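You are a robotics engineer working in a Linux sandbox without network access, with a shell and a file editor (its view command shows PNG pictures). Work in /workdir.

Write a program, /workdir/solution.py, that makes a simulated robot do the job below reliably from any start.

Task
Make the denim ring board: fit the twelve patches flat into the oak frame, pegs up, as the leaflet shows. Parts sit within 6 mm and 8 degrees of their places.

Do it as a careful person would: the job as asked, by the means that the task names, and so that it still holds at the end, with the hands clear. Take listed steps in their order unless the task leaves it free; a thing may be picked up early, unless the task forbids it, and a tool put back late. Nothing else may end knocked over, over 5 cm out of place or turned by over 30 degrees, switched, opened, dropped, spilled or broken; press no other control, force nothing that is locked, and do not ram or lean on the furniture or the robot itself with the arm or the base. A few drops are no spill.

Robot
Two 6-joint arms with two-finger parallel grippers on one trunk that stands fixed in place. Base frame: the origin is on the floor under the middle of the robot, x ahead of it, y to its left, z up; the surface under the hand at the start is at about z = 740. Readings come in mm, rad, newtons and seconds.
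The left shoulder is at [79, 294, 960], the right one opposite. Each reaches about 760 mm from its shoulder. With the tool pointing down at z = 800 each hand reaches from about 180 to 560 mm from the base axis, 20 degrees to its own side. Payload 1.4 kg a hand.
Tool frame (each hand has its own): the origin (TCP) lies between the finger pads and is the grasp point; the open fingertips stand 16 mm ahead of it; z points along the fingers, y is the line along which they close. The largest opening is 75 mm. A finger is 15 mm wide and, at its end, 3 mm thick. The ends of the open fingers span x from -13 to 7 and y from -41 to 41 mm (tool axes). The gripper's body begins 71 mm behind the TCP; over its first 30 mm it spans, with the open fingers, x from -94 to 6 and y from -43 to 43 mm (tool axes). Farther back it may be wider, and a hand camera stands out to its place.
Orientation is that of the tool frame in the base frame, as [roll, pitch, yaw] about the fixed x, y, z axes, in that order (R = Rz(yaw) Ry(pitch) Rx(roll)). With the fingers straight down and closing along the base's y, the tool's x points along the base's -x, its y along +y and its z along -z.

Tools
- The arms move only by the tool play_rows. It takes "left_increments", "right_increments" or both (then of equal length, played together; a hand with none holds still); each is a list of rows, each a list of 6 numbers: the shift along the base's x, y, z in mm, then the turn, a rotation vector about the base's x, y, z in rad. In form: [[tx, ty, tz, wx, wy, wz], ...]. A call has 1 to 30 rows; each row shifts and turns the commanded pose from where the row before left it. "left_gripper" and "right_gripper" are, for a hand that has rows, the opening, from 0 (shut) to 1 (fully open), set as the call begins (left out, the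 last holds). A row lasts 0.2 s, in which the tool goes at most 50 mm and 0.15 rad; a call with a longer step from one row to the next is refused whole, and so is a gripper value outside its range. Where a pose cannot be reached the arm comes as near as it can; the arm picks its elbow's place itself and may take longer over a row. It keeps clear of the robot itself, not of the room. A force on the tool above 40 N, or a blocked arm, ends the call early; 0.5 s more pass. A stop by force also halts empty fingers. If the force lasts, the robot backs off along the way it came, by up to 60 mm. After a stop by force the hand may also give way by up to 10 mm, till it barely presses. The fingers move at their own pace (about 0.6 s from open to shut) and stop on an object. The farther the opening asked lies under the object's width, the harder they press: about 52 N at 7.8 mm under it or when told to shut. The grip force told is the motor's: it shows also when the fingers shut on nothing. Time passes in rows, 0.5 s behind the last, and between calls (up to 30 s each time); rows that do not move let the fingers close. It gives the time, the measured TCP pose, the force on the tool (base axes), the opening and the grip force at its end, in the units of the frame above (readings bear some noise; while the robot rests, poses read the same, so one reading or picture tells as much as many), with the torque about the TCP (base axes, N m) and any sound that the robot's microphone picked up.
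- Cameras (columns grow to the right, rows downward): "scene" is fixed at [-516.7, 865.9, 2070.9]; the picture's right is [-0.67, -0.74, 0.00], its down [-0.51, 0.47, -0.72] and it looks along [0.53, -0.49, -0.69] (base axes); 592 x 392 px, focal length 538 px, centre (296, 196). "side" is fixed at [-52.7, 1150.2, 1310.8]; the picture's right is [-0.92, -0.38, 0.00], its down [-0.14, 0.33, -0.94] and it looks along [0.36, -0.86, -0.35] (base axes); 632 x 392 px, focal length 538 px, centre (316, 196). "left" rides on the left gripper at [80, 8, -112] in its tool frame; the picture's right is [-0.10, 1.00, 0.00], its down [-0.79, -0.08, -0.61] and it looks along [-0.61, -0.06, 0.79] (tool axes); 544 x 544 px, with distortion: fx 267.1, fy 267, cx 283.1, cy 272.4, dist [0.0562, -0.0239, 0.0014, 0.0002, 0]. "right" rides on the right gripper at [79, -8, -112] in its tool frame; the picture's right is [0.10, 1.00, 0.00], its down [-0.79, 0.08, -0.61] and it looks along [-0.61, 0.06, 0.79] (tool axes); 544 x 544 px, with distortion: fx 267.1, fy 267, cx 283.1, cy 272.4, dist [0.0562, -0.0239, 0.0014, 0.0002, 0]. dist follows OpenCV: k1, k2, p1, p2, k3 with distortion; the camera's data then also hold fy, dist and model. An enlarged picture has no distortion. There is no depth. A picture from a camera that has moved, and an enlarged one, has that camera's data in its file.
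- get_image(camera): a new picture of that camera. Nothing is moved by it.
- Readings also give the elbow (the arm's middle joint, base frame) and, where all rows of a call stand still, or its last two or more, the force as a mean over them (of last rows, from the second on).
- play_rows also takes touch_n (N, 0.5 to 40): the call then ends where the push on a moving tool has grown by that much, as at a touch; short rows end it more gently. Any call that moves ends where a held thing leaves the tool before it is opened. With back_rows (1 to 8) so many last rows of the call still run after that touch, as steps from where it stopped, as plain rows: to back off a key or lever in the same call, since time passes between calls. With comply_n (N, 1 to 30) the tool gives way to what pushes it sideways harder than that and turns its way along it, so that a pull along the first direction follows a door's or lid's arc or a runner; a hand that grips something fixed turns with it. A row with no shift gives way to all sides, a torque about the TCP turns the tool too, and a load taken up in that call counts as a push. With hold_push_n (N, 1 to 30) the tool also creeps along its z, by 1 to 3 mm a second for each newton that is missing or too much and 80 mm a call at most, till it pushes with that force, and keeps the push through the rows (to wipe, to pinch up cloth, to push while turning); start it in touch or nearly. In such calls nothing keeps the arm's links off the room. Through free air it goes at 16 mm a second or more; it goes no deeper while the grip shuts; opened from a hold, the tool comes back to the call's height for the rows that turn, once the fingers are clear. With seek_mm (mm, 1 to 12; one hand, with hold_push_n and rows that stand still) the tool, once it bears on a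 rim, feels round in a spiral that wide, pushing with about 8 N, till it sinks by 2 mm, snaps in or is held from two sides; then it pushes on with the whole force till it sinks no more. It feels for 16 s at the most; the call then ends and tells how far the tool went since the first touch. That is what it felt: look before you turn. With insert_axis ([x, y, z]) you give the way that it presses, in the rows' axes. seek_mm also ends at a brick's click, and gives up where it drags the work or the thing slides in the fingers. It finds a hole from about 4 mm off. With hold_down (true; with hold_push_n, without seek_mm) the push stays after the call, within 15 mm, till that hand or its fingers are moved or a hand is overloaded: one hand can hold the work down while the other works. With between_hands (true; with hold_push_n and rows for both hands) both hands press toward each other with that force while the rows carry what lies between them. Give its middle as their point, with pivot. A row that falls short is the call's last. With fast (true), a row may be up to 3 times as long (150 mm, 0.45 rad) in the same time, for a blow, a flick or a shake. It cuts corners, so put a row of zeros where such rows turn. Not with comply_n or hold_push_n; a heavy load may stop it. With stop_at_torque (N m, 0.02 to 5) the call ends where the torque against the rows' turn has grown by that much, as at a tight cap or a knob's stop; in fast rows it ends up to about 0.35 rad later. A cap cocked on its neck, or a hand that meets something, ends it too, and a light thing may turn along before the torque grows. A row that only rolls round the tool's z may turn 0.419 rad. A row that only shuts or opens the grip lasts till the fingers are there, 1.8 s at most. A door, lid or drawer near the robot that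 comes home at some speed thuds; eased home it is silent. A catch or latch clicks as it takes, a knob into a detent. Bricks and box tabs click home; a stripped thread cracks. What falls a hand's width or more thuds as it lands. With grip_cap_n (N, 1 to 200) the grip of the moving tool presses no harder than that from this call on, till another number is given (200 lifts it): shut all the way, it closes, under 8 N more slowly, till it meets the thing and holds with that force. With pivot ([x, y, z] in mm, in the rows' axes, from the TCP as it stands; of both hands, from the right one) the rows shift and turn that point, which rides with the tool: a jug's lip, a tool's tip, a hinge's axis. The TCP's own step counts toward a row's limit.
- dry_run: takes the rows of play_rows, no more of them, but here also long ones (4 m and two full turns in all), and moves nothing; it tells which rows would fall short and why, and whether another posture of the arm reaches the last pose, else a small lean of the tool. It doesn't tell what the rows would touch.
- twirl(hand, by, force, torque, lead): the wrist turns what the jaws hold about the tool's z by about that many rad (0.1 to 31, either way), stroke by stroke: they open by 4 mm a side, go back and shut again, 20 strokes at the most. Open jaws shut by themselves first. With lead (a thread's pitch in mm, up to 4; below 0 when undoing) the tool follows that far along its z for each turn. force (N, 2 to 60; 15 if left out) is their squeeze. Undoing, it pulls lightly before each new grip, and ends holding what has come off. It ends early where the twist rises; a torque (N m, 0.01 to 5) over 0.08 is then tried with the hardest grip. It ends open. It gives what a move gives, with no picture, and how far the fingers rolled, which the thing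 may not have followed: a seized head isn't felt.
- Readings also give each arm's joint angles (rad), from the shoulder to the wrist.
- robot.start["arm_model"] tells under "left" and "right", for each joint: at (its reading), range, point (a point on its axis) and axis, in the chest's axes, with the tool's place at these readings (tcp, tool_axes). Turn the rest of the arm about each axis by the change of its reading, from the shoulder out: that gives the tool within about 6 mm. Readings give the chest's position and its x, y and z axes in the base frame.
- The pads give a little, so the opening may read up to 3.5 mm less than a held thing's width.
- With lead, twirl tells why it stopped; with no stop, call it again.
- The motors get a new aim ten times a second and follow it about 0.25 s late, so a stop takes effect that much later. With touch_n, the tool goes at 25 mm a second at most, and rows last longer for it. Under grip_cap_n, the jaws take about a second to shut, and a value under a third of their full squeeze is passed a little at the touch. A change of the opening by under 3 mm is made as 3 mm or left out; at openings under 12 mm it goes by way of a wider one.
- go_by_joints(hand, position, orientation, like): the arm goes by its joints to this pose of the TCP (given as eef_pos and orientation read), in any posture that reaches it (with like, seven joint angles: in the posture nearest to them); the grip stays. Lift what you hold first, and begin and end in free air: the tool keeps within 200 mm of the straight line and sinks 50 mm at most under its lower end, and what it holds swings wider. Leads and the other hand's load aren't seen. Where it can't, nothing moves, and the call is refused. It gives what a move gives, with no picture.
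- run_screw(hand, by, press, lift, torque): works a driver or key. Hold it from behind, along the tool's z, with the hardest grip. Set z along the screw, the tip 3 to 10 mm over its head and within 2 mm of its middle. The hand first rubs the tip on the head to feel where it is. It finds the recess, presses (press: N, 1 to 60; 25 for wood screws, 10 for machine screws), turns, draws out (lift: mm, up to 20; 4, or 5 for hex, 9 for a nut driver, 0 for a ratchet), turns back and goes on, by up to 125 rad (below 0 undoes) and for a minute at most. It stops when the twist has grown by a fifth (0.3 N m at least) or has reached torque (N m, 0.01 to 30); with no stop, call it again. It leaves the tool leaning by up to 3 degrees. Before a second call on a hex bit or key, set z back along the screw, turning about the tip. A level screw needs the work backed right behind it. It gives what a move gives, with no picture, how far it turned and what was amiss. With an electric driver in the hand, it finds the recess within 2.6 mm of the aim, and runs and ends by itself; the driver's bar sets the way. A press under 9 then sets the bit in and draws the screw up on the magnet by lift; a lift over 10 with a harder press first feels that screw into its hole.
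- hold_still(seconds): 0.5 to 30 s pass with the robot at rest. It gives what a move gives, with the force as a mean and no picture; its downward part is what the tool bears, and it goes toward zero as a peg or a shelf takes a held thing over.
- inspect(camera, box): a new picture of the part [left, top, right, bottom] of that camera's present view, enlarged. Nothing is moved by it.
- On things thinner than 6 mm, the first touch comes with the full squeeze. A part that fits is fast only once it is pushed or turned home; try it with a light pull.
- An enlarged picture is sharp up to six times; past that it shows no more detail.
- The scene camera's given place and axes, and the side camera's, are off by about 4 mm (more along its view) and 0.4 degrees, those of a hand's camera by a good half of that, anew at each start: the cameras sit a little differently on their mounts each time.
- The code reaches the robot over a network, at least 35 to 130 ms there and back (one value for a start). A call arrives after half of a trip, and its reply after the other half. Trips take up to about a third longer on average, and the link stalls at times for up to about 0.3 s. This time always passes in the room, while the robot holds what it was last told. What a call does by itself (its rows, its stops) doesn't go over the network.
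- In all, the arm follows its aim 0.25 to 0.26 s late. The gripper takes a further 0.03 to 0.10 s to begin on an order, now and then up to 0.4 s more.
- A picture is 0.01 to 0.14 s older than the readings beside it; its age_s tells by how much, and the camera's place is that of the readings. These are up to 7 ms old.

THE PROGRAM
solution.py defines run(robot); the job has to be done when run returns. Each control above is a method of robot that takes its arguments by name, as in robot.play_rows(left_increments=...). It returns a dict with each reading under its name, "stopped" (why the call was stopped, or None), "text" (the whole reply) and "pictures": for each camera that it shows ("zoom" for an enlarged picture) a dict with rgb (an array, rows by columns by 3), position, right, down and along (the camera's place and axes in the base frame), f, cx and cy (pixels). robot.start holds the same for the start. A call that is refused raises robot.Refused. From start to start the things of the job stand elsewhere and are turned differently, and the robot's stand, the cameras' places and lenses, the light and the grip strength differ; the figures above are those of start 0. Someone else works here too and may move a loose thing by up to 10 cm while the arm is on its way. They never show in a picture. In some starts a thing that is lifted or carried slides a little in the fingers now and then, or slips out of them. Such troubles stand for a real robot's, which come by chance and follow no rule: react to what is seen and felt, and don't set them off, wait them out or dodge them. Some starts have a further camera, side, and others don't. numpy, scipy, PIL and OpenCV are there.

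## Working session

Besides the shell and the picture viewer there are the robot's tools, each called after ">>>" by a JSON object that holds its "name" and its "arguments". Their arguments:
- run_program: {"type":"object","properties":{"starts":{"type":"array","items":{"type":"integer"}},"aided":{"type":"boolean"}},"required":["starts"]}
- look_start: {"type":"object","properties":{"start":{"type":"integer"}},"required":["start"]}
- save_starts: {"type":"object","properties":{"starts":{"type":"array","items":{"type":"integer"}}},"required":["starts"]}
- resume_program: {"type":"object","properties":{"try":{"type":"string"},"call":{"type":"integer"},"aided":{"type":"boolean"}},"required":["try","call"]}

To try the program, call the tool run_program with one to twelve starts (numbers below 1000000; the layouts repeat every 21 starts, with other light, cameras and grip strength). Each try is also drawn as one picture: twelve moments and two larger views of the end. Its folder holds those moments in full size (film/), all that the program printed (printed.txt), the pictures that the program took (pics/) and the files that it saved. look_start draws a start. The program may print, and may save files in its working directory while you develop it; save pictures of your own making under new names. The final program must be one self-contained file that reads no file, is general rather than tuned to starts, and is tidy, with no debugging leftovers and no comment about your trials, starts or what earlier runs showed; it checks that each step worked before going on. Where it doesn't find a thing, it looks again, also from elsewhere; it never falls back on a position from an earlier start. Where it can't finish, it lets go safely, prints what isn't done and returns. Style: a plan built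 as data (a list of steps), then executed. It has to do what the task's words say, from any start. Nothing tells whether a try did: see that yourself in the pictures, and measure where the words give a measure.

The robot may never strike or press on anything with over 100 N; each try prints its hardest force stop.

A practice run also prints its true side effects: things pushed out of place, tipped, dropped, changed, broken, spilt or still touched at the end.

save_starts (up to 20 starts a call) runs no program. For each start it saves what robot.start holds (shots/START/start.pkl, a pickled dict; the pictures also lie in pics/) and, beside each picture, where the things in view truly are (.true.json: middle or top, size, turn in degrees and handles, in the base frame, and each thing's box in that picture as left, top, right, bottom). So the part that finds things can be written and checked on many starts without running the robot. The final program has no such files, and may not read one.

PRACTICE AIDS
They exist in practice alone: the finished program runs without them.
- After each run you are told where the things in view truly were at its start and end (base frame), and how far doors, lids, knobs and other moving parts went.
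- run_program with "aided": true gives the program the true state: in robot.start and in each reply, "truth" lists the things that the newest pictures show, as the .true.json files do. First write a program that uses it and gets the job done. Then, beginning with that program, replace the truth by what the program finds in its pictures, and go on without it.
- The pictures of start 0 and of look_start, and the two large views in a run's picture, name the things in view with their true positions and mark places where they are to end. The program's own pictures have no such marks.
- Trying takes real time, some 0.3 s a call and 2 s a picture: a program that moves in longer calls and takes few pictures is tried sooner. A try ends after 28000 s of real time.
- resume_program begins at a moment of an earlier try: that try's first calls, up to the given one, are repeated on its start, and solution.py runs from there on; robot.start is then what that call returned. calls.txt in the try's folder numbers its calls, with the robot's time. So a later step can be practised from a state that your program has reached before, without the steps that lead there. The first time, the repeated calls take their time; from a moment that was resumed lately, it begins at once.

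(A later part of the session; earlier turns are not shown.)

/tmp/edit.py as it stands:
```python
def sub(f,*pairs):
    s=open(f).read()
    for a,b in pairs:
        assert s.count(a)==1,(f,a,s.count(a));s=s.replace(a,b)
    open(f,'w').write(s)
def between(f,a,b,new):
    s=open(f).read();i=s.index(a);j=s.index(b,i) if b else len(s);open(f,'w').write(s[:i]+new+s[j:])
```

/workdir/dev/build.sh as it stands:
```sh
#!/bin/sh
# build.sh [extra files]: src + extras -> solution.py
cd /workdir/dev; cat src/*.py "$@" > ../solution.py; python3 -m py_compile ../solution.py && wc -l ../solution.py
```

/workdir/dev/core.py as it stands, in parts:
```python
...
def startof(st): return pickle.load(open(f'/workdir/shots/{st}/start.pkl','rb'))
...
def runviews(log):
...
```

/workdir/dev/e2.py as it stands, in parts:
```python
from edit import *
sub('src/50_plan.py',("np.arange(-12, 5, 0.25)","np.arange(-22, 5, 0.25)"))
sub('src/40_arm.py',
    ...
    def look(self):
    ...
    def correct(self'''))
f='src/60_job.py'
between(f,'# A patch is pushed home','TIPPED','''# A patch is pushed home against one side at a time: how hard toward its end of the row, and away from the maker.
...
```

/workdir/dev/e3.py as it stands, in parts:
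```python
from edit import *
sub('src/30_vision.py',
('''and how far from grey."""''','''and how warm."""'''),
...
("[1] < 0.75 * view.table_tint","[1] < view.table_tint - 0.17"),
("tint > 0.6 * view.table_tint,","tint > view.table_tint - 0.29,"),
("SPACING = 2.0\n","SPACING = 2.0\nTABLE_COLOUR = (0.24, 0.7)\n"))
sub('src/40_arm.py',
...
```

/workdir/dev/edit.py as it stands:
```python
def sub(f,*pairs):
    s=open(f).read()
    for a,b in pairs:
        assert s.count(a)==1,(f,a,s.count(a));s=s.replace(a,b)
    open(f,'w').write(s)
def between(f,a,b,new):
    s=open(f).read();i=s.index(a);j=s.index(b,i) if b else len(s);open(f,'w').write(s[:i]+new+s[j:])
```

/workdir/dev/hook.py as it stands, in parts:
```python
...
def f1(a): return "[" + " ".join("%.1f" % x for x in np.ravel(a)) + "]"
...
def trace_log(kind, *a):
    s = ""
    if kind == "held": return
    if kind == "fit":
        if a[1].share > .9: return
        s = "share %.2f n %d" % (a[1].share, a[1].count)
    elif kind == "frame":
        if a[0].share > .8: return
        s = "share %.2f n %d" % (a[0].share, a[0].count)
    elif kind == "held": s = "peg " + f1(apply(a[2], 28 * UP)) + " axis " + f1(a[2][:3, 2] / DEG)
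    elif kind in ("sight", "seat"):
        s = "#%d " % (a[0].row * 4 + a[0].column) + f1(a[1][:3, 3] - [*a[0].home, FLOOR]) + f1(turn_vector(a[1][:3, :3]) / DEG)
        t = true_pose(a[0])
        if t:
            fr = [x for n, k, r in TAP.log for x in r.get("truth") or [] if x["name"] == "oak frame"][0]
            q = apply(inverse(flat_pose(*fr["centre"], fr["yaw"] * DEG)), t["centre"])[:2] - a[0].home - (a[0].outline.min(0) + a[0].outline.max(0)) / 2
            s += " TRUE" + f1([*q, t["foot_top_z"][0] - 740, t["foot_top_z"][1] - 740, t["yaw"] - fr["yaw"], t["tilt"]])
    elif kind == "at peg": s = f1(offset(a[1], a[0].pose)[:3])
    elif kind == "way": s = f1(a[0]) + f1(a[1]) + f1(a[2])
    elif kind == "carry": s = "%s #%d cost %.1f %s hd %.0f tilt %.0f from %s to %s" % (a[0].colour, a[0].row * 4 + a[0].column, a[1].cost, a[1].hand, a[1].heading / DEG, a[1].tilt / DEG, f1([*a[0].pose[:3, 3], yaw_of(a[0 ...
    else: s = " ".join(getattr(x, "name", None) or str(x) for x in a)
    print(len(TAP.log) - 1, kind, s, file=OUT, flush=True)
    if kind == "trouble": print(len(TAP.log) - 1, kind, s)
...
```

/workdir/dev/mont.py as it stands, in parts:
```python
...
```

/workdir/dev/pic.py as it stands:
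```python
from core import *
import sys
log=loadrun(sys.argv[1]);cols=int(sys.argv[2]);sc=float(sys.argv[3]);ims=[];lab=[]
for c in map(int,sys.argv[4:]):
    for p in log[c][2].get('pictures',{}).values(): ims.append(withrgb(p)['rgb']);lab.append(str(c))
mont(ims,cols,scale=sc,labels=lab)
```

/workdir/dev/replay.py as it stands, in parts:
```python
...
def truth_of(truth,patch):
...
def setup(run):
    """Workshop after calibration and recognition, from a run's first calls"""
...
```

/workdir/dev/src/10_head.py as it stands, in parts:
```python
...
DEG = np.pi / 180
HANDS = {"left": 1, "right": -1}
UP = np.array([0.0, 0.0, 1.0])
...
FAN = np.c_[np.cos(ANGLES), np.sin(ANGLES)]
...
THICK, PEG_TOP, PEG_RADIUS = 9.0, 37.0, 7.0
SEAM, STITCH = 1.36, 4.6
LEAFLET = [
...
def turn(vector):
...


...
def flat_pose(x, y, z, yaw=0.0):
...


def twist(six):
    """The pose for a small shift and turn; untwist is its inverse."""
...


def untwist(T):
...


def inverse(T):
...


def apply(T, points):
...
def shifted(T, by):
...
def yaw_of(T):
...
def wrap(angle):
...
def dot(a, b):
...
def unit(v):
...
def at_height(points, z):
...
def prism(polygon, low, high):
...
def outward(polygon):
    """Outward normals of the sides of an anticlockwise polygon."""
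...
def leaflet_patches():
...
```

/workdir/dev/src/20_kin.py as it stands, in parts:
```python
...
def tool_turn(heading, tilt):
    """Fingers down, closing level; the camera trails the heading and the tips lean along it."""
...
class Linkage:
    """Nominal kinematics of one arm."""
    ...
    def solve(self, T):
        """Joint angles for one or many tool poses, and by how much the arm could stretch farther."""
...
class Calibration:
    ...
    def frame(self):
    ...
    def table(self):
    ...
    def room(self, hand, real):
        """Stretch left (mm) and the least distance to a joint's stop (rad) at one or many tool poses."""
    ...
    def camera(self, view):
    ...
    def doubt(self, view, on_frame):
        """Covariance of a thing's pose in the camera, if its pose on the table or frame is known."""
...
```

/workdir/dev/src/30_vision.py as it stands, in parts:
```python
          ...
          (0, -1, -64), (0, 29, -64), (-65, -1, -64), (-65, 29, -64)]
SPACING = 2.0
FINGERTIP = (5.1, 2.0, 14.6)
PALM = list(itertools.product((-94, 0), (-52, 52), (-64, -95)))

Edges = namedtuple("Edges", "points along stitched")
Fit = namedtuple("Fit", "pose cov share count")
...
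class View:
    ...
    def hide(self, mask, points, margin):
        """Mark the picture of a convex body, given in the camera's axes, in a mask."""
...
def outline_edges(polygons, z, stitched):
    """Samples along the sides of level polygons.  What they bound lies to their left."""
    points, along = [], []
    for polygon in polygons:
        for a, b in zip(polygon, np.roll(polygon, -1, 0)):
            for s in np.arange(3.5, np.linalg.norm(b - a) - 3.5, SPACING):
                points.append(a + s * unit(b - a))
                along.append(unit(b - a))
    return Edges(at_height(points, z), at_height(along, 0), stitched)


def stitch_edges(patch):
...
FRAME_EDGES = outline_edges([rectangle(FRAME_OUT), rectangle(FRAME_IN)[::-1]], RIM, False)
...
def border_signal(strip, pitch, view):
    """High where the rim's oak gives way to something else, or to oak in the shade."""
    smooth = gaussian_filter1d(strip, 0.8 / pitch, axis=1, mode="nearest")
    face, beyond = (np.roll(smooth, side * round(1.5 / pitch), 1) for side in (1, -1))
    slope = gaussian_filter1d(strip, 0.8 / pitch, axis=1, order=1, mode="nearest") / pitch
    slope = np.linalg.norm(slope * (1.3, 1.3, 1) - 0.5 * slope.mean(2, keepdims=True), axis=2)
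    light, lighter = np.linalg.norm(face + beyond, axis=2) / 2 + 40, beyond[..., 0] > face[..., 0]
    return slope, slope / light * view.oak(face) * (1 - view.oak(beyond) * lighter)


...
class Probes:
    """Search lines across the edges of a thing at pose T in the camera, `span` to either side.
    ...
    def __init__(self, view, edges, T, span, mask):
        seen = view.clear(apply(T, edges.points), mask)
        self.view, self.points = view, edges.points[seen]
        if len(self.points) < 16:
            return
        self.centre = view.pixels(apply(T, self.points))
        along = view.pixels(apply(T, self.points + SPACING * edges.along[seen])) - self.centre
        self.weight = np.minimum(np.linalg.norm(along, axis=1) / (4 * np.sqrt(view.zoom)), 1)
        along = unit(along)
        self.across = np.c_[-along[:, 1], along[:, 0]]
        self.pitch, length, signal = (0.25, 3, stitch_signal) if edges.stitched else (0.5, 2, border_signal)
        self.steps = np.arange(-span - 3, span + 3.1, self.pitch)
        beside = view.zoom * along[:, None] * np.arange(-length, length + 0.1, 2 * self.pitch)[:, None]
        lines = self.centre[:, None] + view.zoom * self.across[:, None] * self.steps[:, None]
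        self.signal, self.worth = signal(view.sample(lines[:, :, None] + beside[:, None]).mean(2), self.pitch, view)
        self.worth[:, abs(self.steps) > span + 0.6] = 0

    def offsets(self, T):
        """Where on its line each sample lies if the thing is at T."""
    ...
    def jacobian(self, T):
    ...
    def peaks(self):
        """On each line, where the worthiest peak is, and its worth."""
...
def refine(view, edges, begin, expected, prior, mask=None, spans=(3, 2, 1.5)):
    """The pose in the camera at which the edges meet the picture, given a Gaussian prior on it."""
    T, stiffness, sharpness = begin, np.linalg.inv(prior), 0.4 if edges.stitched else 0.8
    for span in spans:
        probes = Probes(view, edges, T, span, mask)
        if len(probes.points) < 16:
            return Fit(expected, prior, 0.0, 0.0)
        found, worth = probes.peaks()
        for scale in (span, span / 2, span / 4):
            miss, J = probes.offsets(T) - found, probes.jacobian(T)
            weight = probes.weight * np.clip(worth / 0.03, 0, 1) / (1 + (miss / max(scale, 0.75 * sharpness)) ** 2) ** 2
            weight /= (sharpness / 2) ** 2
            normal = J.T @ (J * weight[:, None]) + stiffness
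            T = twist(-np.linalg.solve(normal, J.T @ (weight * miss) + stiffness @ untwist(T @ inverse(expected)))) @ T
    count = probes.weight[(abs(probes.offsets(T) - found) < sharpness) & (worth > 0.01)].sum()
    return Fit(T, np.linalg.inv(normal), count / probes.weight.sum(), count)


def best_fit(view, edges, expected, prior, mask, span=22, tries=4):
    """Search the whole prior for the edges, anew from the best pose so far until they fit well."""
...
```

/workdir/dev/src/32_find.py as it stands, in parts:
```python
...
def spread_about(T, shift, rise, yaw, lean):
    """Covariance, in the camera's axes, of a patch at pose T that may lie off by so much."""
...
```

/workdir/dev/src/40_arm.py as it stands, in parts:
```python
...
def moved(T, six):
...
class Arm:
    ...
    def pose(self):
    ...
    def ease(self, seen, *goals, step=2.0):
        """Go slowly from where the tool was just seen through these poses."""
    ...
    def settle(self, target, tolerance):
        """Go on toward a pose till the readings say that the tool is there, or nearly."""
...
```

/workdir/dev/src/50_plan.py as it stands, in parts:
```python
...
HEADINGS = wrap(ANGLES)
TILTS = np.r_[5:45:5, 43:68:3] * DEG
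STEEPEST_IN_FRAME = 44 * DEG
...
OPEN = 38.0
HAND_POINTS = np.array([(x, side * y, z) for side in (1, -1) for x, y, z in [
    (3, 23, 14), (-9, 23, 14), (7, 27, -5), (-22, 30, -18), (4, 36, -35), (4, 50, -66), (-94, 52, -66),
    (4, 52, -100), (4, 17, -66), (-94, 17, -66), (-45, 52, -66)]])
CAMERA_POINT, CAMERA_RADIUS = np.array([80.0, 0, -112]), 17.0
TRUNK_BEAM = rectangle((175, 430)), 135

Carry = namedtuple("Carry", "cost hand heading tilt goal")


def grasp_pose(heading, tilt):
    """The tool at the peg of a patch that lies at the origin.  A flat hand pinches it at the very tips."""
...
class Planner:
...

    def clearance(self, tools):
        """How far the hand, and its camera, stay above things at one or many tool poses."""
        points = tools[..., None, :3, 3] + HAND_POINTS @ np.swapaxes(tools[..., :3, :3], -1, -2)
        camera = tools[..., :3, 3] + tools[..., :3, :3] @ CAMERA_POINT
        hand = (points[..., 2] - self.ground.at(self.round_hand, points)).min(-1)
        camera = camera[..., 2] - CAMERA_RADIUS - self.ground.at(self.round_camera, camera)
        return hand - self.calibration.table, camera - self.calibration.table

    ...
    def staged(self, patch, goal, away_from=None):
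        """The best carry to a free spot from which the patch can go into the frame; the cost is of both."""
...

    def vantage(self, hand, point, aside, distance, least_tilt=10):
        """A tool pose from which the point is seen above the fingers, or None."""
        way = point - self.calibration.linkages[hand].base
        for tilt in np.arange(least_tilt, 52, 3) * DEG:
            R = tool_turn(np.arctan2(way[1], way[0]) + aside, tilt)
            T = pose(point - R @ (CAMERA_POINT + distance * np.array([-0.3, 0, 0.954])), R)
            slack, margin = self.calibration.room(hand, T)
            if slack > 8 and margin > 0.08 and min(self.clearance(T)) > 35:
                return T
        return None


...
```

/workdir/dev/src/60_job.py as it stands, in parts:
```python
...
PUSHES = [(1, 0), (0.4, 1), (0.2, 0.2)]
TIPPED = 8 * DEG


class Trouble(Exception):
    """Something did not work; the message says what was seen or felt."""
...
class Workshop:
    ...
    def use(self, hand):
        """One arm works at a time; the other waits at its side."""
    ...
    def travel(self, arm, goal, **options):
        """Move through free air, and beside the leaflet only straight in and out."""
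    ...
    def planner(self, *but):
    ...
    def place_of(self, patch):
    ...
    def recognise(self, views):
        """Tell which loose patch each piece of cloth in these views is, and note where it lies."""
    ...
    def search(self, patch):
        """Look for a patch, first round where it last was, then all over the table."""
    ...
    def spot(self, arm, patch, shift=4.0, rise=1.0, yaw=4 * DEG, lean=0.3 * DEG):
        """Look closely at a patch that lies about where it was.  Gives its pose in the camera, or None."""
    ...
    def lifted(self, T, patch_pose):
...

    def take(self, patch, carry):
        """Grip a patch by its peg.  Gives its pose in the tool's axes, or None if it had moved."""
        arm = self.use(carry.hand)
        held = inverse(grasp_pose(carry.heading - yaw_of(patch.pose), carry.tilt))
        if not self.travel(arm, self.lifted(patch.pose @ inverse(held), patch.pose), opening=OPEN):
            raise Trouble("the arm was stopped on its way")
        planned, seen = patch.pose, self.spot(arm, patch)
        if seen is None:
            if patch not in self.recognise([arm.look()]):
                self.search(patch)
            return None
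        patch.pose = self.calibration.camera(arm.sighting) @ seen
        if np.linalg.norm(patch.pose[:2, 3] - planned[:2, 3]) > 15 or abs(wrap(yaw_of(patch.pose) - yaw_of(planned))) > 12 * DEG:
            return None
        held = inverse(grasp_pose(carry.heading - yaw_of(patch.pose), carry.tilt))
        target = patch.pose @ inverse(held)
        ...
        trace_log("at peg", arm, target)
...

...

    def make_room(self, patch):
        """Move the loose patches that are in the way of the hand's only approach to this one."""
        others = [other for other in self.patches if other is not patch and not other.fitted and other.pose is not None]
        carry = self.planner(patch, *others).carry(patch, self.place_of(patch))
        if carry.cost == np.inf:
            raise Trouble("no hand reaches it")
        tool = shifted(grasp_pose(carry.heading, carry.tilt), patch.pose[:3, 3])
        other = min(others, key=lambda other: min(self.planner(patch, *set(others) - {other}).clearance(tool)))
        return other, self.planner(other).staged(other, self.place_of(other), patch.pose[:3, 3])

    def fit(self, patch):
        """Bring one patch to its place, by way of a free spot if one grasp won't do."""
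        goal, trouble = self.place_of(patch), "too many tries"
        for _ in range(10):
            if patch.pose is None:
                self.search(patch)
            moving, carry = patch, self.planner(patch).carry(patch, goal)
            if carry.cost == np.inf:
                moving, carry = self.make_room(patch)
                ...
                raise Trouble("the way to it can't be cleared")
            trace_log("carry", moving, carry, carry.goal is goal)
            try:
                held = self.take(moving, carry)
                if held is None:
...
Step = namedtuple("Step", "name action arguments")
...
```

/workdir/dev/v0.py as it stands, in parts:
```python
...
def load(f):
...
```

```bash
cd /workdir/dev && python3 - <<'E'
s=open('e3.py').read()
s=s.replace('''("tint > 0.6 * view.table_tint,","tint > view.table_tint - 0.29,"),\n''','')
s+='''sub('src/32_find.py',("tint > 0.6 * view.table_tint,","tint > view.table_tint - 0.29,"))\n'''
open('e3.py','w').write(s)
E
python3 e3.py; cat > t27.py <<'E'
from replay import *
import core,sys,time
R=[]
for run in sys.argv[2:]:
    run=run.split('/')[-1]
    log,shop,r=setup(run);cal=shop.calibration;PP={p.row*4+p.column:p for p in shop.patches}
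    V={v.call:v for v in runviews(log)}
    L=[l.split() for l in open(f'/workdir/runs/{run}/trace.txt')]
    fr=[x for n,k,r in log for x in r.get("truth") or [] if x["name"]=="oak frame"][0];F=flat_pose(*fr['centre'][:2],740,fr['yaw']*DEG);fits={}
    for l in L:
        c=int(l[0])
        if l[1] not in('sight','seat'): continue
        k=int(l[2][1:]);p=PP[k]
        z,v=(V[c-1],V[c]) if l[1]=='sight' else (V[c],V[max(i for i in V if i<c and V[i].zoom<1.1)])
        cam=cal.camera(v);t=truth_of(z.truth,p)
        if t is None or t['tilt']>1: continue
        TB=inverse(F)@flat_pose(*t['centre'][:2],np.mean(t['foot_top_z'])-18.6,t['yaw']*DEG)@flat_pose(*-(p.outline.min(0)+p.outline.max(0))/2,0)
        if l[1]=='seat': TB[2,3]=9
        exp=inverse(cam)@cal.frame@TB;prior=spread_about(exp,4,4,4*DEG,3*DEG)
        mask=v.blind.copy();zm=z.blind.copy()
        for t in v.truth:
            if 'denim' in t['name']:
                B=apply(inverse(cam)@cal.frame@inverse(F)@flat_pose(*t['centre'][:2],t['foot_top_z'][0],0),prism(11*FAN[::9],9,37));v.hide(mask,B,3);z.hide(zm,B,1)
        fz=best_fit(z,stitch_edges(p),exp,prior,zm);S=fz.pose
        if TB[2,3]>13:v.hide(mask,apply(S,prism(p.outline,0,9)),3)
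        if v.call not in fits: fits[v.call]=best_fit(v,FRAME_EDGES,inverse(cam)@cal.frame,3*cal.doubt(v,True),mask)
        f=fits[v.call];B=inverse(f.pose)@S
        C=inverse(f.pose)[:3,3];ray=unit(B[:3,3]-C);e=(B-TB)[:3,3];d=np.linalg.norm(B[:3,3]-C)
        R.append((int(run.split('start')[1]),c,k,l[1]=='seat',v.hand=='left',fz.share,f.share,*e,e@ray,d,100*(e@ray)/d,np.linalg.norm(e-(e@ray)*ray)))
R=np.array(R,float);np.save(sys.argv[1],R)
print('shares',np.percentile(R[:,5],[0,2,10,50]),np.percentile(R[:,6],[0,2,10,50]))
for k in range(12):
    for s in (0,1):
        a=R[(R[:,2]==k)&(R[:,3]==s)]
        if len(a): print(k,'seat ' if s else 'sight',len(a),a[:,7:10].mean(0),'scale%% %.2f +- %.2f'%(np.median(a[:,12]),a[:,12].std()),'perp %.1f'%a[:,13].mean(),end=' | ')
    print()
for st in np.unique(R[:,0]): print(st,[np.median(R[(R[:,0]==st)&(R[:,4]==h),12]).round(2) for h in(0,1)])
print('all',R[:,7:10].mean(0),R[:,7:10].std(0))
E
python3 t27.py /workdir/tmp/r1.npy ../runs/014*
```

```text
shares [0.9  0.98 0.98 1.  ] [0.67 0.86 0.9  0.96]
0 sight 17 [1.06 0.27 0.37] scale% -0.57 +- 1.23 perp 0.9 | 0 seat  13 [ 0.35 -1.46  1.46] scale% -1.02 +- 0.52 perp 0.6 | 
1 sight 28 [ 0.79 -0.72  0.71] scale% -0.75 +- 0.68 perp 1.0 | 1 seat  12 [ 0.47 -0.98  1.05] scale% -0.63 +- 0.32 perp 0.6 | 
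2 sight 19 [-0.13 -0.71  0.64] scale% -0.63 +- 0.50 perp 0.5 | 2 seat  13 [ 0.34 -1.02  0.54] scale% -0.39 +- 0.33 perp 0.7 | 
3 sight 22 [-1.65  1.15 -0.2 ] scale% 0.85 +- 1.31 perp 0.9 | 3 seat  13 [-0.57 -0.38  0.23] scale% -0.10 +- 0.42 perp 0.8 | 
4 sight 14 [ 0.3  -1.33  1.09] scale% -0.95 +- 0.29 perp 1.0 | 4 seat  9 [ 0.26 -1.43  1.63] scale% -0.92 +- 0.10 perp 0.7 | 
5 sight 12 [-0.49 -1.34  1.1 ] scale% -1.23 +- 0.52 perp 0.9 | 5 seat  9 [-0.05 -1.53  1.36] scale% -0.92 +- 0.21 perp 0.8 | 
6 sight 19 [ 0.69 -1.44  1.42] scale% -1.30 +- 0.76 perp 0.7 | 6 seat  9 [ 0.39 -1.32  1.34] scale% -0.81 +- 0.14 perp 0.7 | 
7 sight 14 [-0.1  -1.3   0.96] scale% -1.02 +- 0.26 perp 0.4 | 7 seat  9 [-0.09 -1.46  0.71] scale% -0.42 +- 0.29 perp 1.1 | 
8 sight 2 [ 0.37 -1.34  0.89] scale% -0.95 +- 0.02 perp 0.7 | 8 seat  6 [ 0.23 -1.33  1.79] scale% -1.09 +- 0.31 perp 0.9 | 
9 sight 3 [ 1.02 -1.61  0.95] scale% -0.89 +- 0.25 perp 1.8 | 9 seat  6 [ 0.57 -1.17  1.25] scale% -0.83 +- 0.21 perp 1.1 | 
10 sight 3 [-0.77 -1.64  0.24] scale% -0.74 +- 0.18 perp 1.4 | 10 seat  6 [ 0.22 -1.24  1.3 ] scale% -0.88 +- 0.20 perp 0.9 | 
11 sight 3 [ 0.04 -1.96  1.25] scale% -1.31 +- 0.07 perp 1.0 | 11 seat  6 [ 0.47 -2.    2.41] scale% -1.40 +- 0.17 perp 1.3 | 
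1.0 [np.float64(-0.67), np.float64(-0.58)]
3.0 [np.float64(-0.88), np.float64(-0.83)]
10.0 [np.float64(-0.89), np.float64(-0.92)]
14.0 [np.float64(-0.82), np.float64(-0.35)]
all [ 0.13 -0.89  0.9 ] [1.07 1.06 0.78]
```

```bash
cd /workdir/dev && sed -i 's/SEAM, STITCH = 1.36, 4.6/SEAM, STITCH = 1.36, 4.35/' src/10_head.py && python3 t27.py /workdir/tmp/r1.npy ../runs/014* | tail -5 && python3 - <<'E'
import numpy as np
np.set_printoptions(precision=1,suppress=True,linewidth=200)
R=np.load('/workdir/tmp/r1.npy');e=np.linalg.norm(R[:,7:10],axis=1)
for r in R[e>2.3]: print(r[:5].astype(int),'%.2f %.2f'%(r[5],r[6]),r[7:])
E
```

```text
1.0 [np.float64(0.34), np.float64(0.45)]
3.0 [np.float64(0.15), np.float64(0.22)]
10.0 [np.float64(0.07), np.float64(0.26)]
14.0 [np.float64(0.19), np.float64(0.66)]
all [-0.05  0.13 -0.32] [1.29 1.1  0.71]
[ 1 86  0  0  0] 1.00 0.99 [  3.7   3.1  -2.7   5.4 162.5   3.3   1.4]
[ 1 90  0  0  0] 1.00 0.99 [  4.3   2.4  -2.1   5.  162.5   3.1   1.9]
[ 1 94  0  0  0] 1.00 1.00 [  3.9   3.3  -2.6   5.5 162.5   3.4   1.6]
[ 1 98  0  0  0] 1.00 0.97 [  2.5   2.   -1.7   3.5 162.4   2.1   1. ]
[  1 103   0   1   0] 1.00 1.00 [  2.2   1.6  -2.1   3.3 199.9   1.7   1. ]
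[  1 115   3   0   0] 1.00 1.00 [ -2.7   1.6  -0.9   3.2 159.9   2.    1. ]
[  1 119   3   0   0] 1.00 1.00 [ -4.    2.1  -1.5   4.5 160.    2.8   1.2]
[  1 123   3   0   0] 1.00 1.00 [ -4.3   2.6  -1.4   5.  160.    3.1   1.6]
[  1 127   3   0   0] 1.00 0.99 [ -4.9   2.7  -1.7   5.6 159.9   3.5   1.7]
[  1 132   3   0   0] 1.00 0.98 [ -3.8   1.6  -1.1   4.  159.9   2.5   1.4]
[  1 137   3   1   0] 1.00 0.99 [ -2.4   2.   -1.5   3.2 192.4   1.7   1.2]
[  1 153   2   0   1] 0.98 0.94 [  2.1   1.5  -0.3   2.5 147.9   1.7   0.7]
[  1 165   2   0   1] 0.98 0.86 [  1.6   1.7  -0.8   2.4 147.8   1.6   0.7]
[  1 170   2   1   1] 1.00 0.97 [  2.8   0.5  -0.8   2.7 171.7   1.6   1.3]
[  1 204   1   0   0] 1.00 0.99 [  2.3   2.3  -1.2   2.9 162.9   1.8   1.9]
[  1 208   1   0   0] 1.00 0.97 [  2.1   1.8  -1.1   2.4 162.9   1.5   1.7]
[  1 212   1   0   0] 1.00 0.99 [  3.    2.5  -1.9   3.6 162.9   2.2   2.4]
[  1 216   1   0   0] 1.00 0.99 [  2.5   2.3  -1.2   2.9 162.9   1.8   2.1]
[  1 221   1   1   0] 1.00 0.99 [  2.1   1.7  -1.8   2.8 196.6   1.4   1.7]
[ 10 130   3   0   0] 1.00 0.98 [ -3.2   2.2  -1.1   3.9 150.2   2.6   0.8]
[ 10 134   3   0   0] 1.00 1.00 [ -4.5   3.9  -1.7   6.2 150.3   4.1   0.8]
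[ 10 138   3   0   0] 1.00 0.99 [ -4.2   4.7  -1.3   6.3 150.2   4.2   1.4]
[ 10 142   3   0   0] 1.00 0.99 [ -4.3   4.9  -1.6   6.6 150.2   4.4   1.2]
[ 10 146   3   0   0] 1.00 0.99 [ -3.7   3.7  -0.9   5.2 150.    3.5   1.2]
[ 10 151   3   0   0] 1.00 0.89 [ -4.7   3.6  -1.2   5.9 150.2   3.9   1.2]
[ 10 156   3   1   0] 1.00 0.99 [ -3.    2.   -1.4   3.7 173.4   2.1   1. ]
[ 10 202   1   0   0] 1.00 0.99 [  0.5  -2.2   0.8  -1.  152.3  -0.7   2.2]
[ 10 337   6   0   0] 1.00 0.97 [  2.3  -1.    1.4  -2.8 156.3  -1.8   0.8]
[ 10 341   6   0   0] 1.00 0.96 [  2.2  -0.7   1.2  -2.5 156.2  -1.6   0.9]
[ 10 345   6   0   0] 1.00 0.95 [  2.3  -1.    1.2  -2.7 156.3  -1.7   0.9]
[ 10 354   6   0   0] 1.00 0.94 [ -2.2  -1.   -0.4   1.1 156.2   0.7   2.3]
[ 10 358   6   0   0] 1.00 0.94 [ -3.   -0.3  -0.5   2.1 156.2   1.3   2.2]
[ 14 159   3   0   1] 1.00 0.96 [ -0.    2.4  -1.5   2.7 151.3   1.8   0.7]
[ 14 168   3   1   1] 0.98 0.91 [ -0.1   1.9  -1.5   2.4 180.5   1.3   0.6]
[ 3 99  0  0  0] 1.00 0.89 [ -0.2   1.9  -1.4   2.3 159.8   1.4   0.5]
[  3 103   0   0   0] 1.00 0.92 [  0.5   1.9  -1.5   2.2 159.8   1.4   1.1]
[  3 112   0   1   0] 1.00 0.98 [ -0.5   1.3  -2.3   2.7 198.    1.4   0.2]
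[  3 153   3   0   1] 1.00 0.93 [ -0.4   2.2  -0.4   1.9 156.5   1.2   1.2]
[  3 157   3   0   1] 1.00 0.92 [ -0.7   2.7  -1.6   2.9 156.5   1.9   1.4]
[  3 312   7   1   1] 0.94 0.95 [ -0.9  -0.1   3.9  -3.  185.   -1.6   2.6]
[  3 396   7   1   0] 1.00 0.95 [ -2.1  -0.5  -1.2   1.9 280.7   0.7   1.7]
[  3 528   9   0   0] 1.00 0.85 [ -0.9  -1.8   1.2  -0.5 160.5  -0.3   2.4]
```

```bash
cd /workdir/dev && cat > t28.py <<'E'
from replay import *
import core,sys,time
P=FRAME_EDGES.points;A=FRAME_EDGES.along;N=np.c_[A[:,1],-A[:,0],0*A[:,0]]
names=['near out','right out','far out','left out','near in','right in','far in','left in']
side=np.where(abs(A[:,0])>.5,np.where(P[:,1]<0,0,2),np.where(P[:,0]>0,1,3))+4*((abs(P[:,0])<120)&(abs(P[:,1])<92))
key={tuple(p.round(3)):i for i,p in enumerate(P)}
data=[]
for run in sys.argv[1:]:
    run=run.split('/')[-1]
    log,shop,r=setup(run);cal=shop.calibration
    fr=[x for n,k,r in log for x in r.get("truth") or [] if x["name"]=="oak frame"][0];F=flat_pose(*fr['centre'][:2],740,fr['yaw']*DEG)
    H=np.zeros((16,16));g=np.zeros(16)
    for v in runviews(log):
        if v.zoom>1.1: continue
        cam=cal.camera(v);mask=v.blind.copy()
        for t in v.truth:
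            if 'denim' in t['name']:
                T=inverse(cam)@cal.frame@inverse(F)@flat_pose(*t['centre'][:2],t['foot_top_z'][0],0)
                v.hide(mask,apply(T,prism(11*FAN[::9],9,37)),3)
                if t['foot_top_z'][0]>752: v.hide(mask,apply(T,prism(50*FAN[::9],0,9)),3)
        f=best_fit(v,FRAME_EDGES,inverse(cam)@cal.frame,3*cal.doubt(v,True),mask)
        if f.share<.8 or f.count<100: continue
        pr=Probes(v,FRAME_EDGES,f.pose,2.5,mask);found,worth=pr.peaks();J=pr.jacobian(f.pose);miss=found-pr.offsets(f.pose)
        idx=np.array([key[tuple(p.round(3))] for p in pr.points]);w=pr.weight*np.clip(worth/.03,0,1)/(1+(miss/1.5)**2)**2
        dn=dot(J[:,:3],N[idx]@f.pose[:3,:3].T)
        C=inverse(f.pose)[:3,3];facing=dot(C-P[idx],N[idx])>0
        data.append((run,v.call,J,miss,w,dn,side[idx],facing))
pickle.dump(data,open('/workdir/tmp/edges.pk','wb'))
E
python3 t28.py ../runs/014* && cat > t29.py <<'E'
import pickle,numpy as np
np.set_printoptions(precision=2,suppress=True,linewidth=200)
data=pickle.load(open('/workdir/tmp/edges.pk','rb'))
print('near right far left (out), then (in); first wall hidden, then wall in view; + = rim wider')
for run in sorted({d[0] for d in data})+['']:
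    H=np.eye(16)*.5;g=np.zeros(16)
    for r,c,J,miss,w,dn,side,facing in data:
        if run and r!=run: continue
        B=np.zeros((len(w),16));B[np.arange(len(w)),side+8*facing]=dn
        S=np.linalg.inv(J.T@(J*w[:,None])+1e-6*np.eye(6));K=B.T@(J*w[:,None])
        H+=B.T@(B*w[:,None])-K@S@K.T;g+=B.T@(w*miss)-K@S@(J.T@(w*miss))
    x=np.linalg.solve(H,g);print(run,x[:8],x[8:])
print(np.sqrt(np.diag(np.linalg.inv(H))))
E
python3 t29.py; python3 pic.py 014_start10 2 1.4 138 156
```

```text
near right far left (out), then (in); first wall hidden, then wall in view; + = rim wider
014_start1 [-0.13  0.2  -0.04  0.06  0.05  0.07  0.    0.11] [-0.   -0.01  0.    0.17  0.06  0.05  0.06  0.06]
014_start10 [-0.16 -0.01 -0.16  0.1  -0.08 -0.06  0.   -0.07] [ 0.07  0.04  0.    0.13  0.14  0.22 -0.01  0.07]
014_start14 [-0.31  0.19 -0.14  0.04 -0.06  0.12  0.   -0.07] [-0.02 -0.16  0.    0.21 -0.14 -0.21  0.04  0.17]
014_start3 [-0.28  0.28 -0.19  0.07 -0.04  0.18  0.    0.06] [ 0.02 -0.17  0.    0.21  0.08 -0.16  0.03  0.05]
 [-0.26  0.11 -0.13  0.12 -0.01  0.2   0.   -0.01] [ 0.01 -0.19  0.    0.26  0.12  0.02  0.02  0.04]
[0.63 0.67 0.74 0.67 0.61 0.64 1.41 0.64 0.63 0.67 1.41 0.67 0.61 0.64 0.71 0.64]
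```

```bash
cd /workdir/dev && python3 pic.py 014_start10 2 1.4 138 137
```

```text
(no output)
```

View /workdir/tmp/m.png

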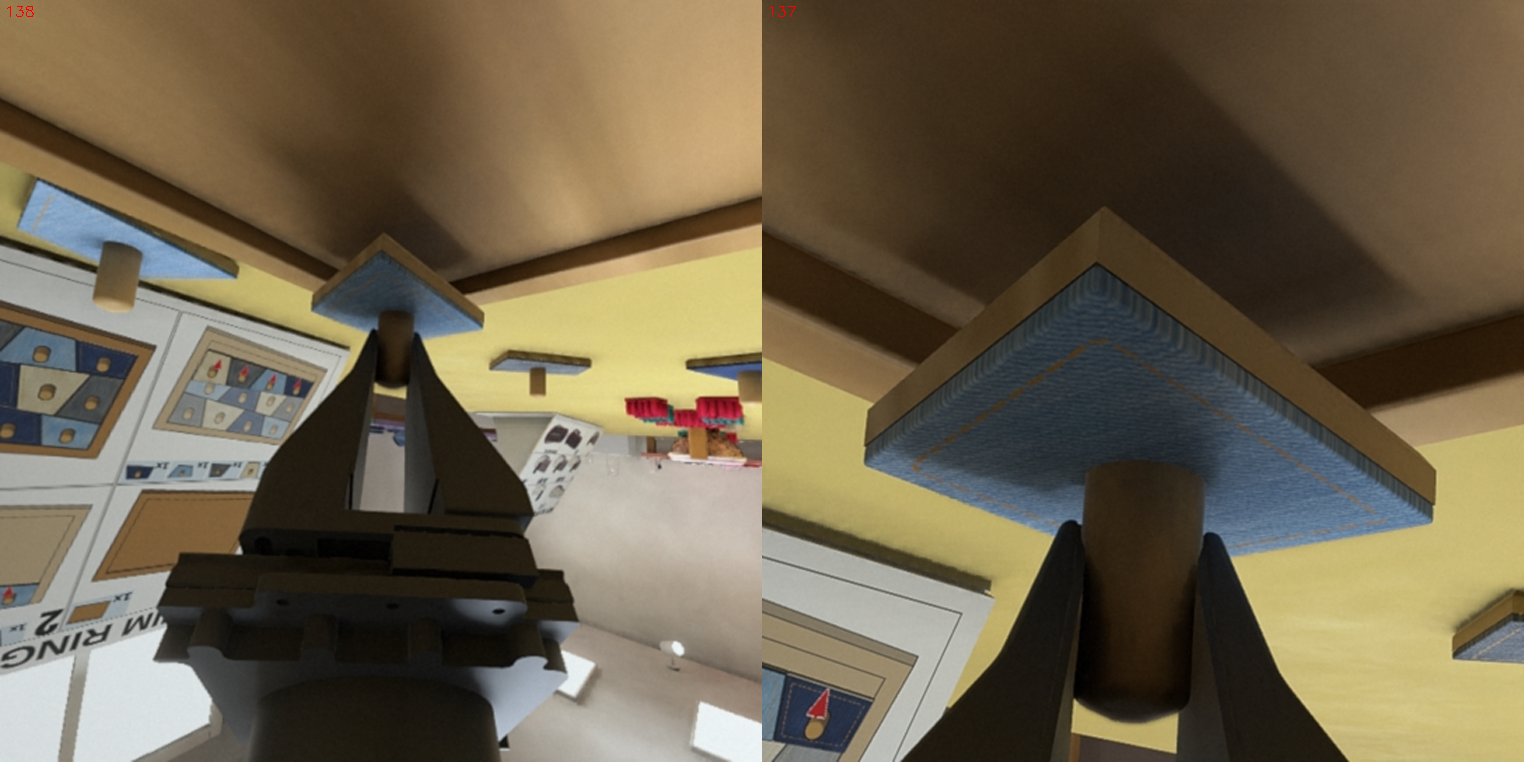

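```bash
cd /workdir/dev && cat > e4.py <<'E'
from edit import *
sub('src/30_vision.py',
('"points along stitched"','"points along side stitched"'),
("""    points, along = [], []
    for polygon in polygons:
        for a, b in zip(polygon, np.roll(polygon, -1, 0)):
            for s in np.arange(3.5, np.linalg.norm(b - a) - 3.5, SPACING):
                points.append(a + s * unit(b - a))
                along.append(unit(b - a))
    return Edges(at_height(points, z), at_height(along, 0), stitched)
""","""    sides = [ends for polygon in polygons for ends in zip(polygon, np.roll(polygon, -1, 0))]
    points, along, side = zip(*[(a + s * unit(b - a), unit(b - a), number) for number, (a, b) in enumerate(sides)
                                for s in np.arange(3.5, np.linalg.norm(b - a) - 3.5, SPACING)])
    return Edges(at_height(points, z), at_height(along, 0), np.eye(len(sides))[list(side)], stitched)
"""),
("self.view, self.points = view, edges.points[seen]","self.view, self.points, self.side = view, edges.points[seen], edges.side[seen]"),
('''given a Gaussian prior on it."""
''','''given a Gaussian prior on it.

    Each side as a whole may show a little off its true place.
    """
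'''),
("""            normal = J.T @ (J * weight[:, None]) + stiffness
            T = twist(-np.linalg.solve(normal, J.T @ (weight * miss) + stiffness @ untwist(T @ inverse(expected)))) @ T
""","""            shared = probes.side.T * weight
            weighed = J.T * weight - (shared @ J).T / (shared.sum(1) + (BIAS * sharpness) ** -2) @ shared
            normal = weighed @ J + stiffness
            T = twist(-np.linalg.solve(normal, weighed @ miss + stiffness @ untwist(T @ inverse(expected)))) @ T
"""),
("SPACING = 2.0\n","SPACING = 2.0\nBIAS = float(__import__('os').environ.get('BIAS',.35));GAMMA=float(__import__('os').environ.get('GAMMA',1))\n"),
("""    return slope, slope / light""","""    bright = gaussian_filter1d(255 * (strip / 255) ** GAMMA, 0.8 / pitch, axis=1, order=1, mode="nearest")
    bright = np.linalg.norm(bright * (1.3, 1.3, 1) - 0.5 * bright.mean(2, keepdims=True), axis=2)
    return bright, slope / light"""))
E
python3 e4.py; cat >> t27.py <<'E'
e=np.linalg.norm(R[:,7:10],axis=1);print('err pct',np.percentile(e,[50,80,90,97,100]))
E
(BIAS=.01 GAMMA=2.2 python3 t27.py /workdir/tmp/r2.npy ../runs/014* | sed -n '1,2p;5p;18,19p' > ../tmp/a.txt &
BIAS=.35 GAMMA=1 python3 t27.py /workdir/tmp/r1.npy ../runs/014* | sed -n '1,2p;5p;18,19p'; wait; cat ../tmp/a.txt)
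```

```text
shares [0.9  0.97 0.98 1.  ] [0.75 0.83 0.88 0.96]
0 sight 17 [ 0.55  0.81 -0.29] scale% 0.37 +- 0.65 perp 0.7 | 0 seat  13 [ 0.63  0.12 -0.84] scale% 0.21 +- 0.40 perp 0.8 | 
3 sight 22 [-0.66  0.93 -0.11] scale% 0.70 +- 0.37 perp 0.8 | 3 seat  13 [-0.76  0.01 -0.12] scale% 0.03 +- 0.37 perp 0.6 | 
all [ 0.06 -0.08 -0.2 ] [0.8  0.74 0.49]
err pct [0.97 1.43 1.85 2.49 3.44]
shares [0.9  0.98 0.98 1.  ] [0.71 0.82 0.84 0.94]
0 sight 17 [ 0.59  0.27 -0.02] scale% 0.42 +- 1.01 perp 0.8 | 0 seat  13 [ 0.33  0.07 -0.64] scale% 0.29 +- 0.41 perp 0.5 | 
3 sight 22 [-0.63  0.35  0.07] scale% 0.35 +- 0.71 perp 0.7 | 3 seat  13 [-0.78 -0.04 -0.28] scale% 0.19 +- 0.33 perp 0.6 | 
all [ 0.12 -0.23 -0.07] [0.94 0.76 0.7 ]
err pct [1.03 1.7  2.29 2.94 4.  ]
```

```bash
cd /workdir/dev; (BIAS=.3 GAMMA=2 python3 t27.py /workdir/tmp/r2.npy ../runs/014* | sed -n '1,2p;5p;18,19p' > ../tmp/a.txt &
BIAS=.2 GAMMA=1.6 python3 t27.py /workdir/tmp/r1.npy ../runs/014* | sed -n '1,2p;5p;18,19p'; wait; cat ../tmp/a.txt)
```

```text
shares [0.9  0.98 0.98 1.  ] [0.68 0.86 0.91 0.96]
0 sight 17 [ 0.57  0.54 -0.19] scale% 0.53 +- 0.95 perp 0.8 | 0 seat  13 [ 0.52  0.15 -0.9 ] scale% 0.24 +- 0.32 perp 0.7 | 
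3 sight 22 [-0.64  0.81 -0.11] scale% 0.71 +- 0.42 perp 0.7 | 3 seat  13 [-0.71  0.02 -0.19] scale% 0.16 +- 0.25 perp 0.6 | 
all [ 0.07 -0.1  -0.22] [0.8  0.75 0.54]
err pct [1.   1.45 1.86 2.42 3.48]
shares [0.9  0.97 0.98 1.  ] [0.71 0.84 0.9  0.95]
0 sight 17 [ 0.48  0.33 -0.03] scale% 0.56 +- 1.06 perp 0.8 | 0 seat  13 [ 0.53  0.1  -0.94] scale% 0.27 +- 0.28 perp 0.8 | 
3 sight 22 [-0.39  0.5   0.02] scale% 0.46 +- 0.38 perp 0.7 | 3 seat  13 [-0.56 -0.07 -0.14] scale% 0.16 +- 0.18 perp 0.5 | 
all [ 0.12 -0.16 -0.21] [0.73 0.73 0.6 ]
err pct [0.98 1.38 1.69 2.37 5.13]
```

```bash
cd /workdir/dev && python3 - <<'E'
from edit import *
import re
sub('src/30_vision.py',("BIAS = float(__import__('os').environ.get('BIAS',.35));GAMMA=float(__import__('os').environ.get('GAMMA',1))\n",""),
("(BIAS * sharpness)","(0.35 * sharpness)"))
between('src/30_vision.py',"    bright = gaussian","slope / light","    return slope, ")
E
sed -n '/^def border_signal/,/^def stitch/p' src/30_vision.py; cat t10.py; cat > t30.py <<'E'
from replay import *
import json,glob
for st in range(20):
    s=startof(st)
    if st==0: print(np.array(s['arm_model']['left']['range']))
    T={}
    for f in glob.glob(f'/workdir/shots/{st}/pics/*.true.json'):
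        d=json.load(open(f));d=d if isinstance(d,list) else d['things']
        for t in d: T[(t['name'],tuple(t['centre']))]=t
    out=[]
    for p in leaflet_patches():
        t=truth_of(list(T.values()),p)
        if not t: out.append('#%d?'%(p.row*4+p.column));continue
        X=flat_pose(*t['centre'][:2],740,t['yaw']*DEG)@flat_pose(*-(p.outline.min(0)+p.outline.max(0))/2,0)
        r=min(np.linalg.norm(X[:2,3]-Linkage(h,s).base[:2]) for h in HANDS)
        if r>685: out.append('#%d r%.0f (%.0f,%.0f)'%(p.row*4+p.column,r,*X[:2,3]))
    print(st,out)
E
python3 t30.py
```

```text
def border_signal(strip, pitch, view):
    """High where the rim's oak gives way to something else, or to oak in the shade."""
    smooth = gaussian_filter1d(strip, 0.8 / pitch, axis=1, mode="nearest")
    face, beyond = (np.roll(smooth, side * round(1.5 / pitch), 1) for side in (1, -1))
    slope = gaussian_filter1d(strip, 0.8 / pitch, axis=1, order=1, mode="nearest") / pitch
    slope = np.linalg.norm(slope * (1.3, 1.3, 1) - 0.5 * slope.mean(2, keepdims=True), axis=2)
    light, lighter = np.linalg.norm(face + beyond, axis=2) / 2 + 40, beyond[..., 0] > face[..., 0]
    return slope, slope / light * view.oak(face) * (1 - view.oak(beyond) * lighter)


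def stitch_signal(strip, pitch, view):
from t2 import *
import lay
ims=[]
for st in (2,7,9,10,13,14):
    P=leaflet_patches();log=loadrun(f'007_start{st}');V=runviews(log);cal=calibrate(log,V,False);tp=lay.true_poses(lay.truth(st),P)
    F={2:(510,80),7:(510,-120),9:(510,-20),10:(510,30),13:(560,-70),14:(510,-70)}[st];G=cal.frame@inverse(flat_pose(*F,740,-np.pi/2))
    g=Ground()
    for v in V: g.note(v,cal.camera(v),cal.table)
    for i,p in enumerate(P): p.pose=G@tp[i];g.clear_round(p.pose[:3,3],60)
    H=g.heights(cal.frame,P);ims.append(np.uint8(cv2.applyColorMap(np.uint8(np.sqrt(H/280)*255),cv2.COLORMAP_VIRIDIS)[...,::-1].transpose(1,0,2)[::-1,::-1]))
    out=[];t0=time.time()
    for i,p in enumerate(P):
        goal=cal.frame@flat_pose(*p.home,FLOOR);pl=Planner(cal,g,[q for q in P if q is not p]);c=pl.carry(p,goal);tag=''
        if c.cost==np.inf: pl=Planner(cal,g,[q for q in P if q.fitted]);c=pl.carry(p,goal);tag='B'
        out.append(f"{tag}{'' if c.goal is goal else 'S'}{(c.hand or '?')[0]}{c.tilt/DEG:.0f}/{c.cost:.1f}");p.pose=goal;p.fitted=True
    print(st,' '.join(out),round(time.time()-t0,1))
mont(ims,3,scale=1.1)
[[-2.58  3.02]
 [-1.54  2.06]
 [ 0.    0.  ]
 [ 0.03  3.05]
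 [-1.54  1.54]
 [ 0.03  3.11]
 [-2.06  2.06]]
0 ['#3 r717 (774,-367)']
1 ['#7 r696 (753,234)']
2 ['#3 r740 (798,-248)']
3 []
4 []
5 ['#7 r700 (755,383)']
6 ['#3 r691 (751,-320)']
7 ['#7 r741 (793,189)']
8 []
9 []
10 []
11 []
12 []
13 ['#3 r732 (765,-498)', '#1 r701 (760,-338)']
14 []
15 ['#7 r730 (789,289)']
16 []
17 ['#3 r726 (786,-337)']
18 []
19 ['#3 r697 (756,-301)', '#7 r720 (779,318)']
```

```bash
cd /workdir/dev && cat > e5.py <<'E'
from edit import *
f='src/50_plan.py'
sub(f,("TILTS = np.r_[5:45:5, 43:68:3] * DEG","TILTS = np.r_[5:45:5, 43:53:3] * DEG"),
("""HAND_POINTS = np.array([(x, side * y, z) for side in (1, -1) for x, y, z in [
    (3, 23, 14), (-9, 23, 14), (7, 27, -5), (-22, 30, -18), (4, 36, -35), (4, 50, -66), (-94, 52, -66),
    (4, 52, -100), (4, 17, -66), (-94, 17, -66), (-45, 52, -66)]])
""","""FINGER_POINTS = np.array([(3, 4, 14), (-9, 4, 14), (7, 8, -5), (-22, 11, -18), (4, 17, -35)])
BODY_POINTS = np.array([(4, 50, -66), (-94, 52, -66), (4, 52, -100), (-94, 52, -100), (4, 17, -66), (-94, 17, -66),
                        (-20, 52, -66), (-45, 52, -66), (-70, 52, -66)])
SHUT_TIP = np.array([-2.5, 0, 16])
PULL = 60.0
"""),
('''Carry = namedtuple("Carry", "cost hand heading tilt goal")
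''','''Carry = namedtuple("Carry", "cost hand heading tilt goal")
Pull = namedtuple("Pull", "cost hand tool way")
'''),
('''    def clearance(self, tools):
        """How far the hand, and its camera, stay above things at one or many tool poses."""
        points = tools[..., None, :3, 3] + HAND_POINTS @ np.swapaxes(tools[..., :3, :3], -1, -2)
''','''    def clearance(self, tools, opening=OPEN):
        """How far the hand, and its camera, stay above things at one or many tool poses."""
        half = np.r_[FINGER_POINTS + (0, opening / 2, 0), BODY_POINTS]
        points = tools[..., None, :3, 3] + np.r_[half, half * (1, -1, 1)] @ np.swapaxes(tools[..., :3, :3], -1, -2)
'''),
('''    def vantage(self''','''    def pull(self, patch):
        """The best way to draw a patch nearer with the fingertips.  On its side, the hand reaches farthest."""
        best, place = Pull(np.inf, None, None, None), patch.pose[:3, 3]
        for hand, aside, tilt, roll in itertools.product(HANDS, (0, -10, 10, -20, 20), range(30, 60, 4), (90, -90)):
            out = place - self.calibration.linkages[hand].base
            R = tool_turn(np.arctan2(out[1], out[0]) + aside * DEG, tilt * DEG) @ turn((0, 0, roll * DEG))
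            way = -unit(R[:, 2] * (1, 1, 0))
            normals = outward(patch.outline)
            edge = 1 / (normals @ (way @ patch.pose[:3, :2]) / dot(normals, patch.outline)).max()
            tool = pose(place + (PEG_RADIUS + edge) / 2 * way + (THICK + 2) * UP - R @ SHUT_TIP, R)
            slack, margin = self.calibration.room(hand, tool)
            above = np.min(self.clearance(np.array([shifted(tool, s * way) for s in np.linspace(0, PULL, 5)]), 0))
            cost = 5 + 4 * np.exp(-slack / 7) + (tilt / 55) ** 2 + (aside / 25) ** 2
            if slack > 6 and margin > 0.07 and above > 2 and cost < best.cost:
                best = Pull(cost, hand, tool, way)
        return best

    def move(self, patch, goal):
        """A carry if the peg is within reach, else a pull."""
        carry = self.carry(patch, goal)
        return carry if carry.cost < np.inf or patch.pose[2, 3] > self.calibration.table + 5 else self.pull(patch)

    def vantage(self'''))
f='src/60_job.py'
between(f,'    def take(','        held = inverse(grasp_pose(carry.heading - yaw_of(patch.pose), carry.tilt))\n        target','''    def hover(self, arm, patch, tool, opening):
        """Go over a patch and look at it closely.  Tells whether it lies where it was thought to."""
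        if not self.travel(arm, self.lifted(tool, patch.pose), opening=opening):
            raise Trouble("the arm was stopped on its way")
        planned, seen = patch.pose, self.spot(arm, patch)
        if seen is None:
            if patch not in self.recognise([arm.look()]):
                self.search(patch)
            return False
        patch.pose = self.calibration.camera(arm.sighting) @ seen
        return np.linalg.norm((patch.pose - planned)[:2, 3]) < 15 and abs(wrap(yaw_of(patch.pose) - yaw_of(planned))) < 12 * DEG

    def draw_near(self, patch, pull):
        """Press the shut fingers on a patch, in front of its peg, and draw it over the table."""
        arm, planned = self.use(pull.hand), patch.pose
        if not self.hover(arm, patch, pull.tool, 0):
            return
        target = shifted(pull.tool, (patch.pose - planned)[:3, 3] + 3 * UP)
        if arm.move(shifted(target, 30 * UP), shifted(target, 4 * UP), step=10) and arm.settle(target, 1.5):
            trace_log("at peg", arm, target)
            pressed = shifted(target, -PRESS * UP)
            arm.ease(arm.pose, pressed, shifted(pressed, PULL * pull.way), shifted(target, PULL * pull.way + 15 * UP), step=4)
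            patch.pose = flat_pose(*(patch.pose[:3, 3] + PULL * pull.way)[:2], self.calibration.table, yaw_of(patch.pose))
        arm.move(self.lifted(arm.pose, patch.pose), step=12)

    def take(self, patch, carry):
        """Grip a patch by its peg.  Gives its pose in the tool's axes, or None if it had moved."""
        arm = self.use(carry.hand)
        if not self.hover(arm, patch, patch.pose @ grasp_pose(carry.heading - yaw_of(patch.pose), carry.tilt), OPEN):
            return None
''')
between(f,'    def make_room(','    def fit(','''    def make_room(self, patch):
        """The loose patch that is most in the way of the hand's only approach to this one, and its carry."""
        others = [other for other in self.patches if other is not patch and not other.fitted and other.pose is not None]
        move = self.planner(patch, *others).move(patch, self.place_of(patch))
        if move.cost == np.inf:
            raise Trouble("no hand reaches it")
        if isinstance(move, Pull):
            tools = np.array([shifted(move.tool, s * move.way) for s in np.linspace(0, PULL, 5)])
        else:
            tools = shifted(grasp_pose(move.heading, move.tilt), patch.pose[:3, 3])
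        other = min(others, key=lambda other: np.min(self.planner(patch, *set(others) - {other}).clearance(tools, 0)))
        return other, self.planner(other).staged(other, self.place_of(other), patch.pose[:3, 3])

''')
sub(f,("self.planner(patch).carry(patch, goal)\n","self.planner(patch).move(patch, goal)\n"),
("""            trace_log("carry", moving, carry, carry.goal is goal)
            try:
""","""            trace_log("carry", moving, carry, getattr(carry, "goal", None) is goal)
            try:
                if isinstance(carry, Pull):
                    self.draw_near(patch, carry)
                    continue
"""),("TIPPED = 8 * DEG\n","TIPPED = 8 * DEG\nPRESS = 25.0\n"))
sub('hook.py',('''    elif kind == "carry":''','''    elif kind == "carry" and isinstance(a[1], Pull): s = "%s #%d PULL cost %.1f %s z %s from %s" % (a[0].colour, a[0].row * 4 + a[0].column, a[1].cost, a[1].hand, f1(a[1].tool[:3, [0, 2]].T * 10), f1([*a[0].pose[:3, 3], yaw_of(a[0].pose) / DEG]))
    elif kind == "carry":'''))
E
python3 e5.py && cat > exp_far.py <<'E'
_make_plan = make_plan
def make_plan(shop):
    plan = _make_plan(shop)[:4]
    def far():
        for _ in range(1):
            patch = max(shop.patches, key=lambda p: min(np.linalg.norm((p.pose[:3, 3] - a.linkage.base)[:2]) for a in shop.arms.values()))
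            shop.fit(patch)
    return plan + [Step("far", far, ())]
E
./build.sh exp_far.py hook.py
```

```text
1590 ../solution.py
```

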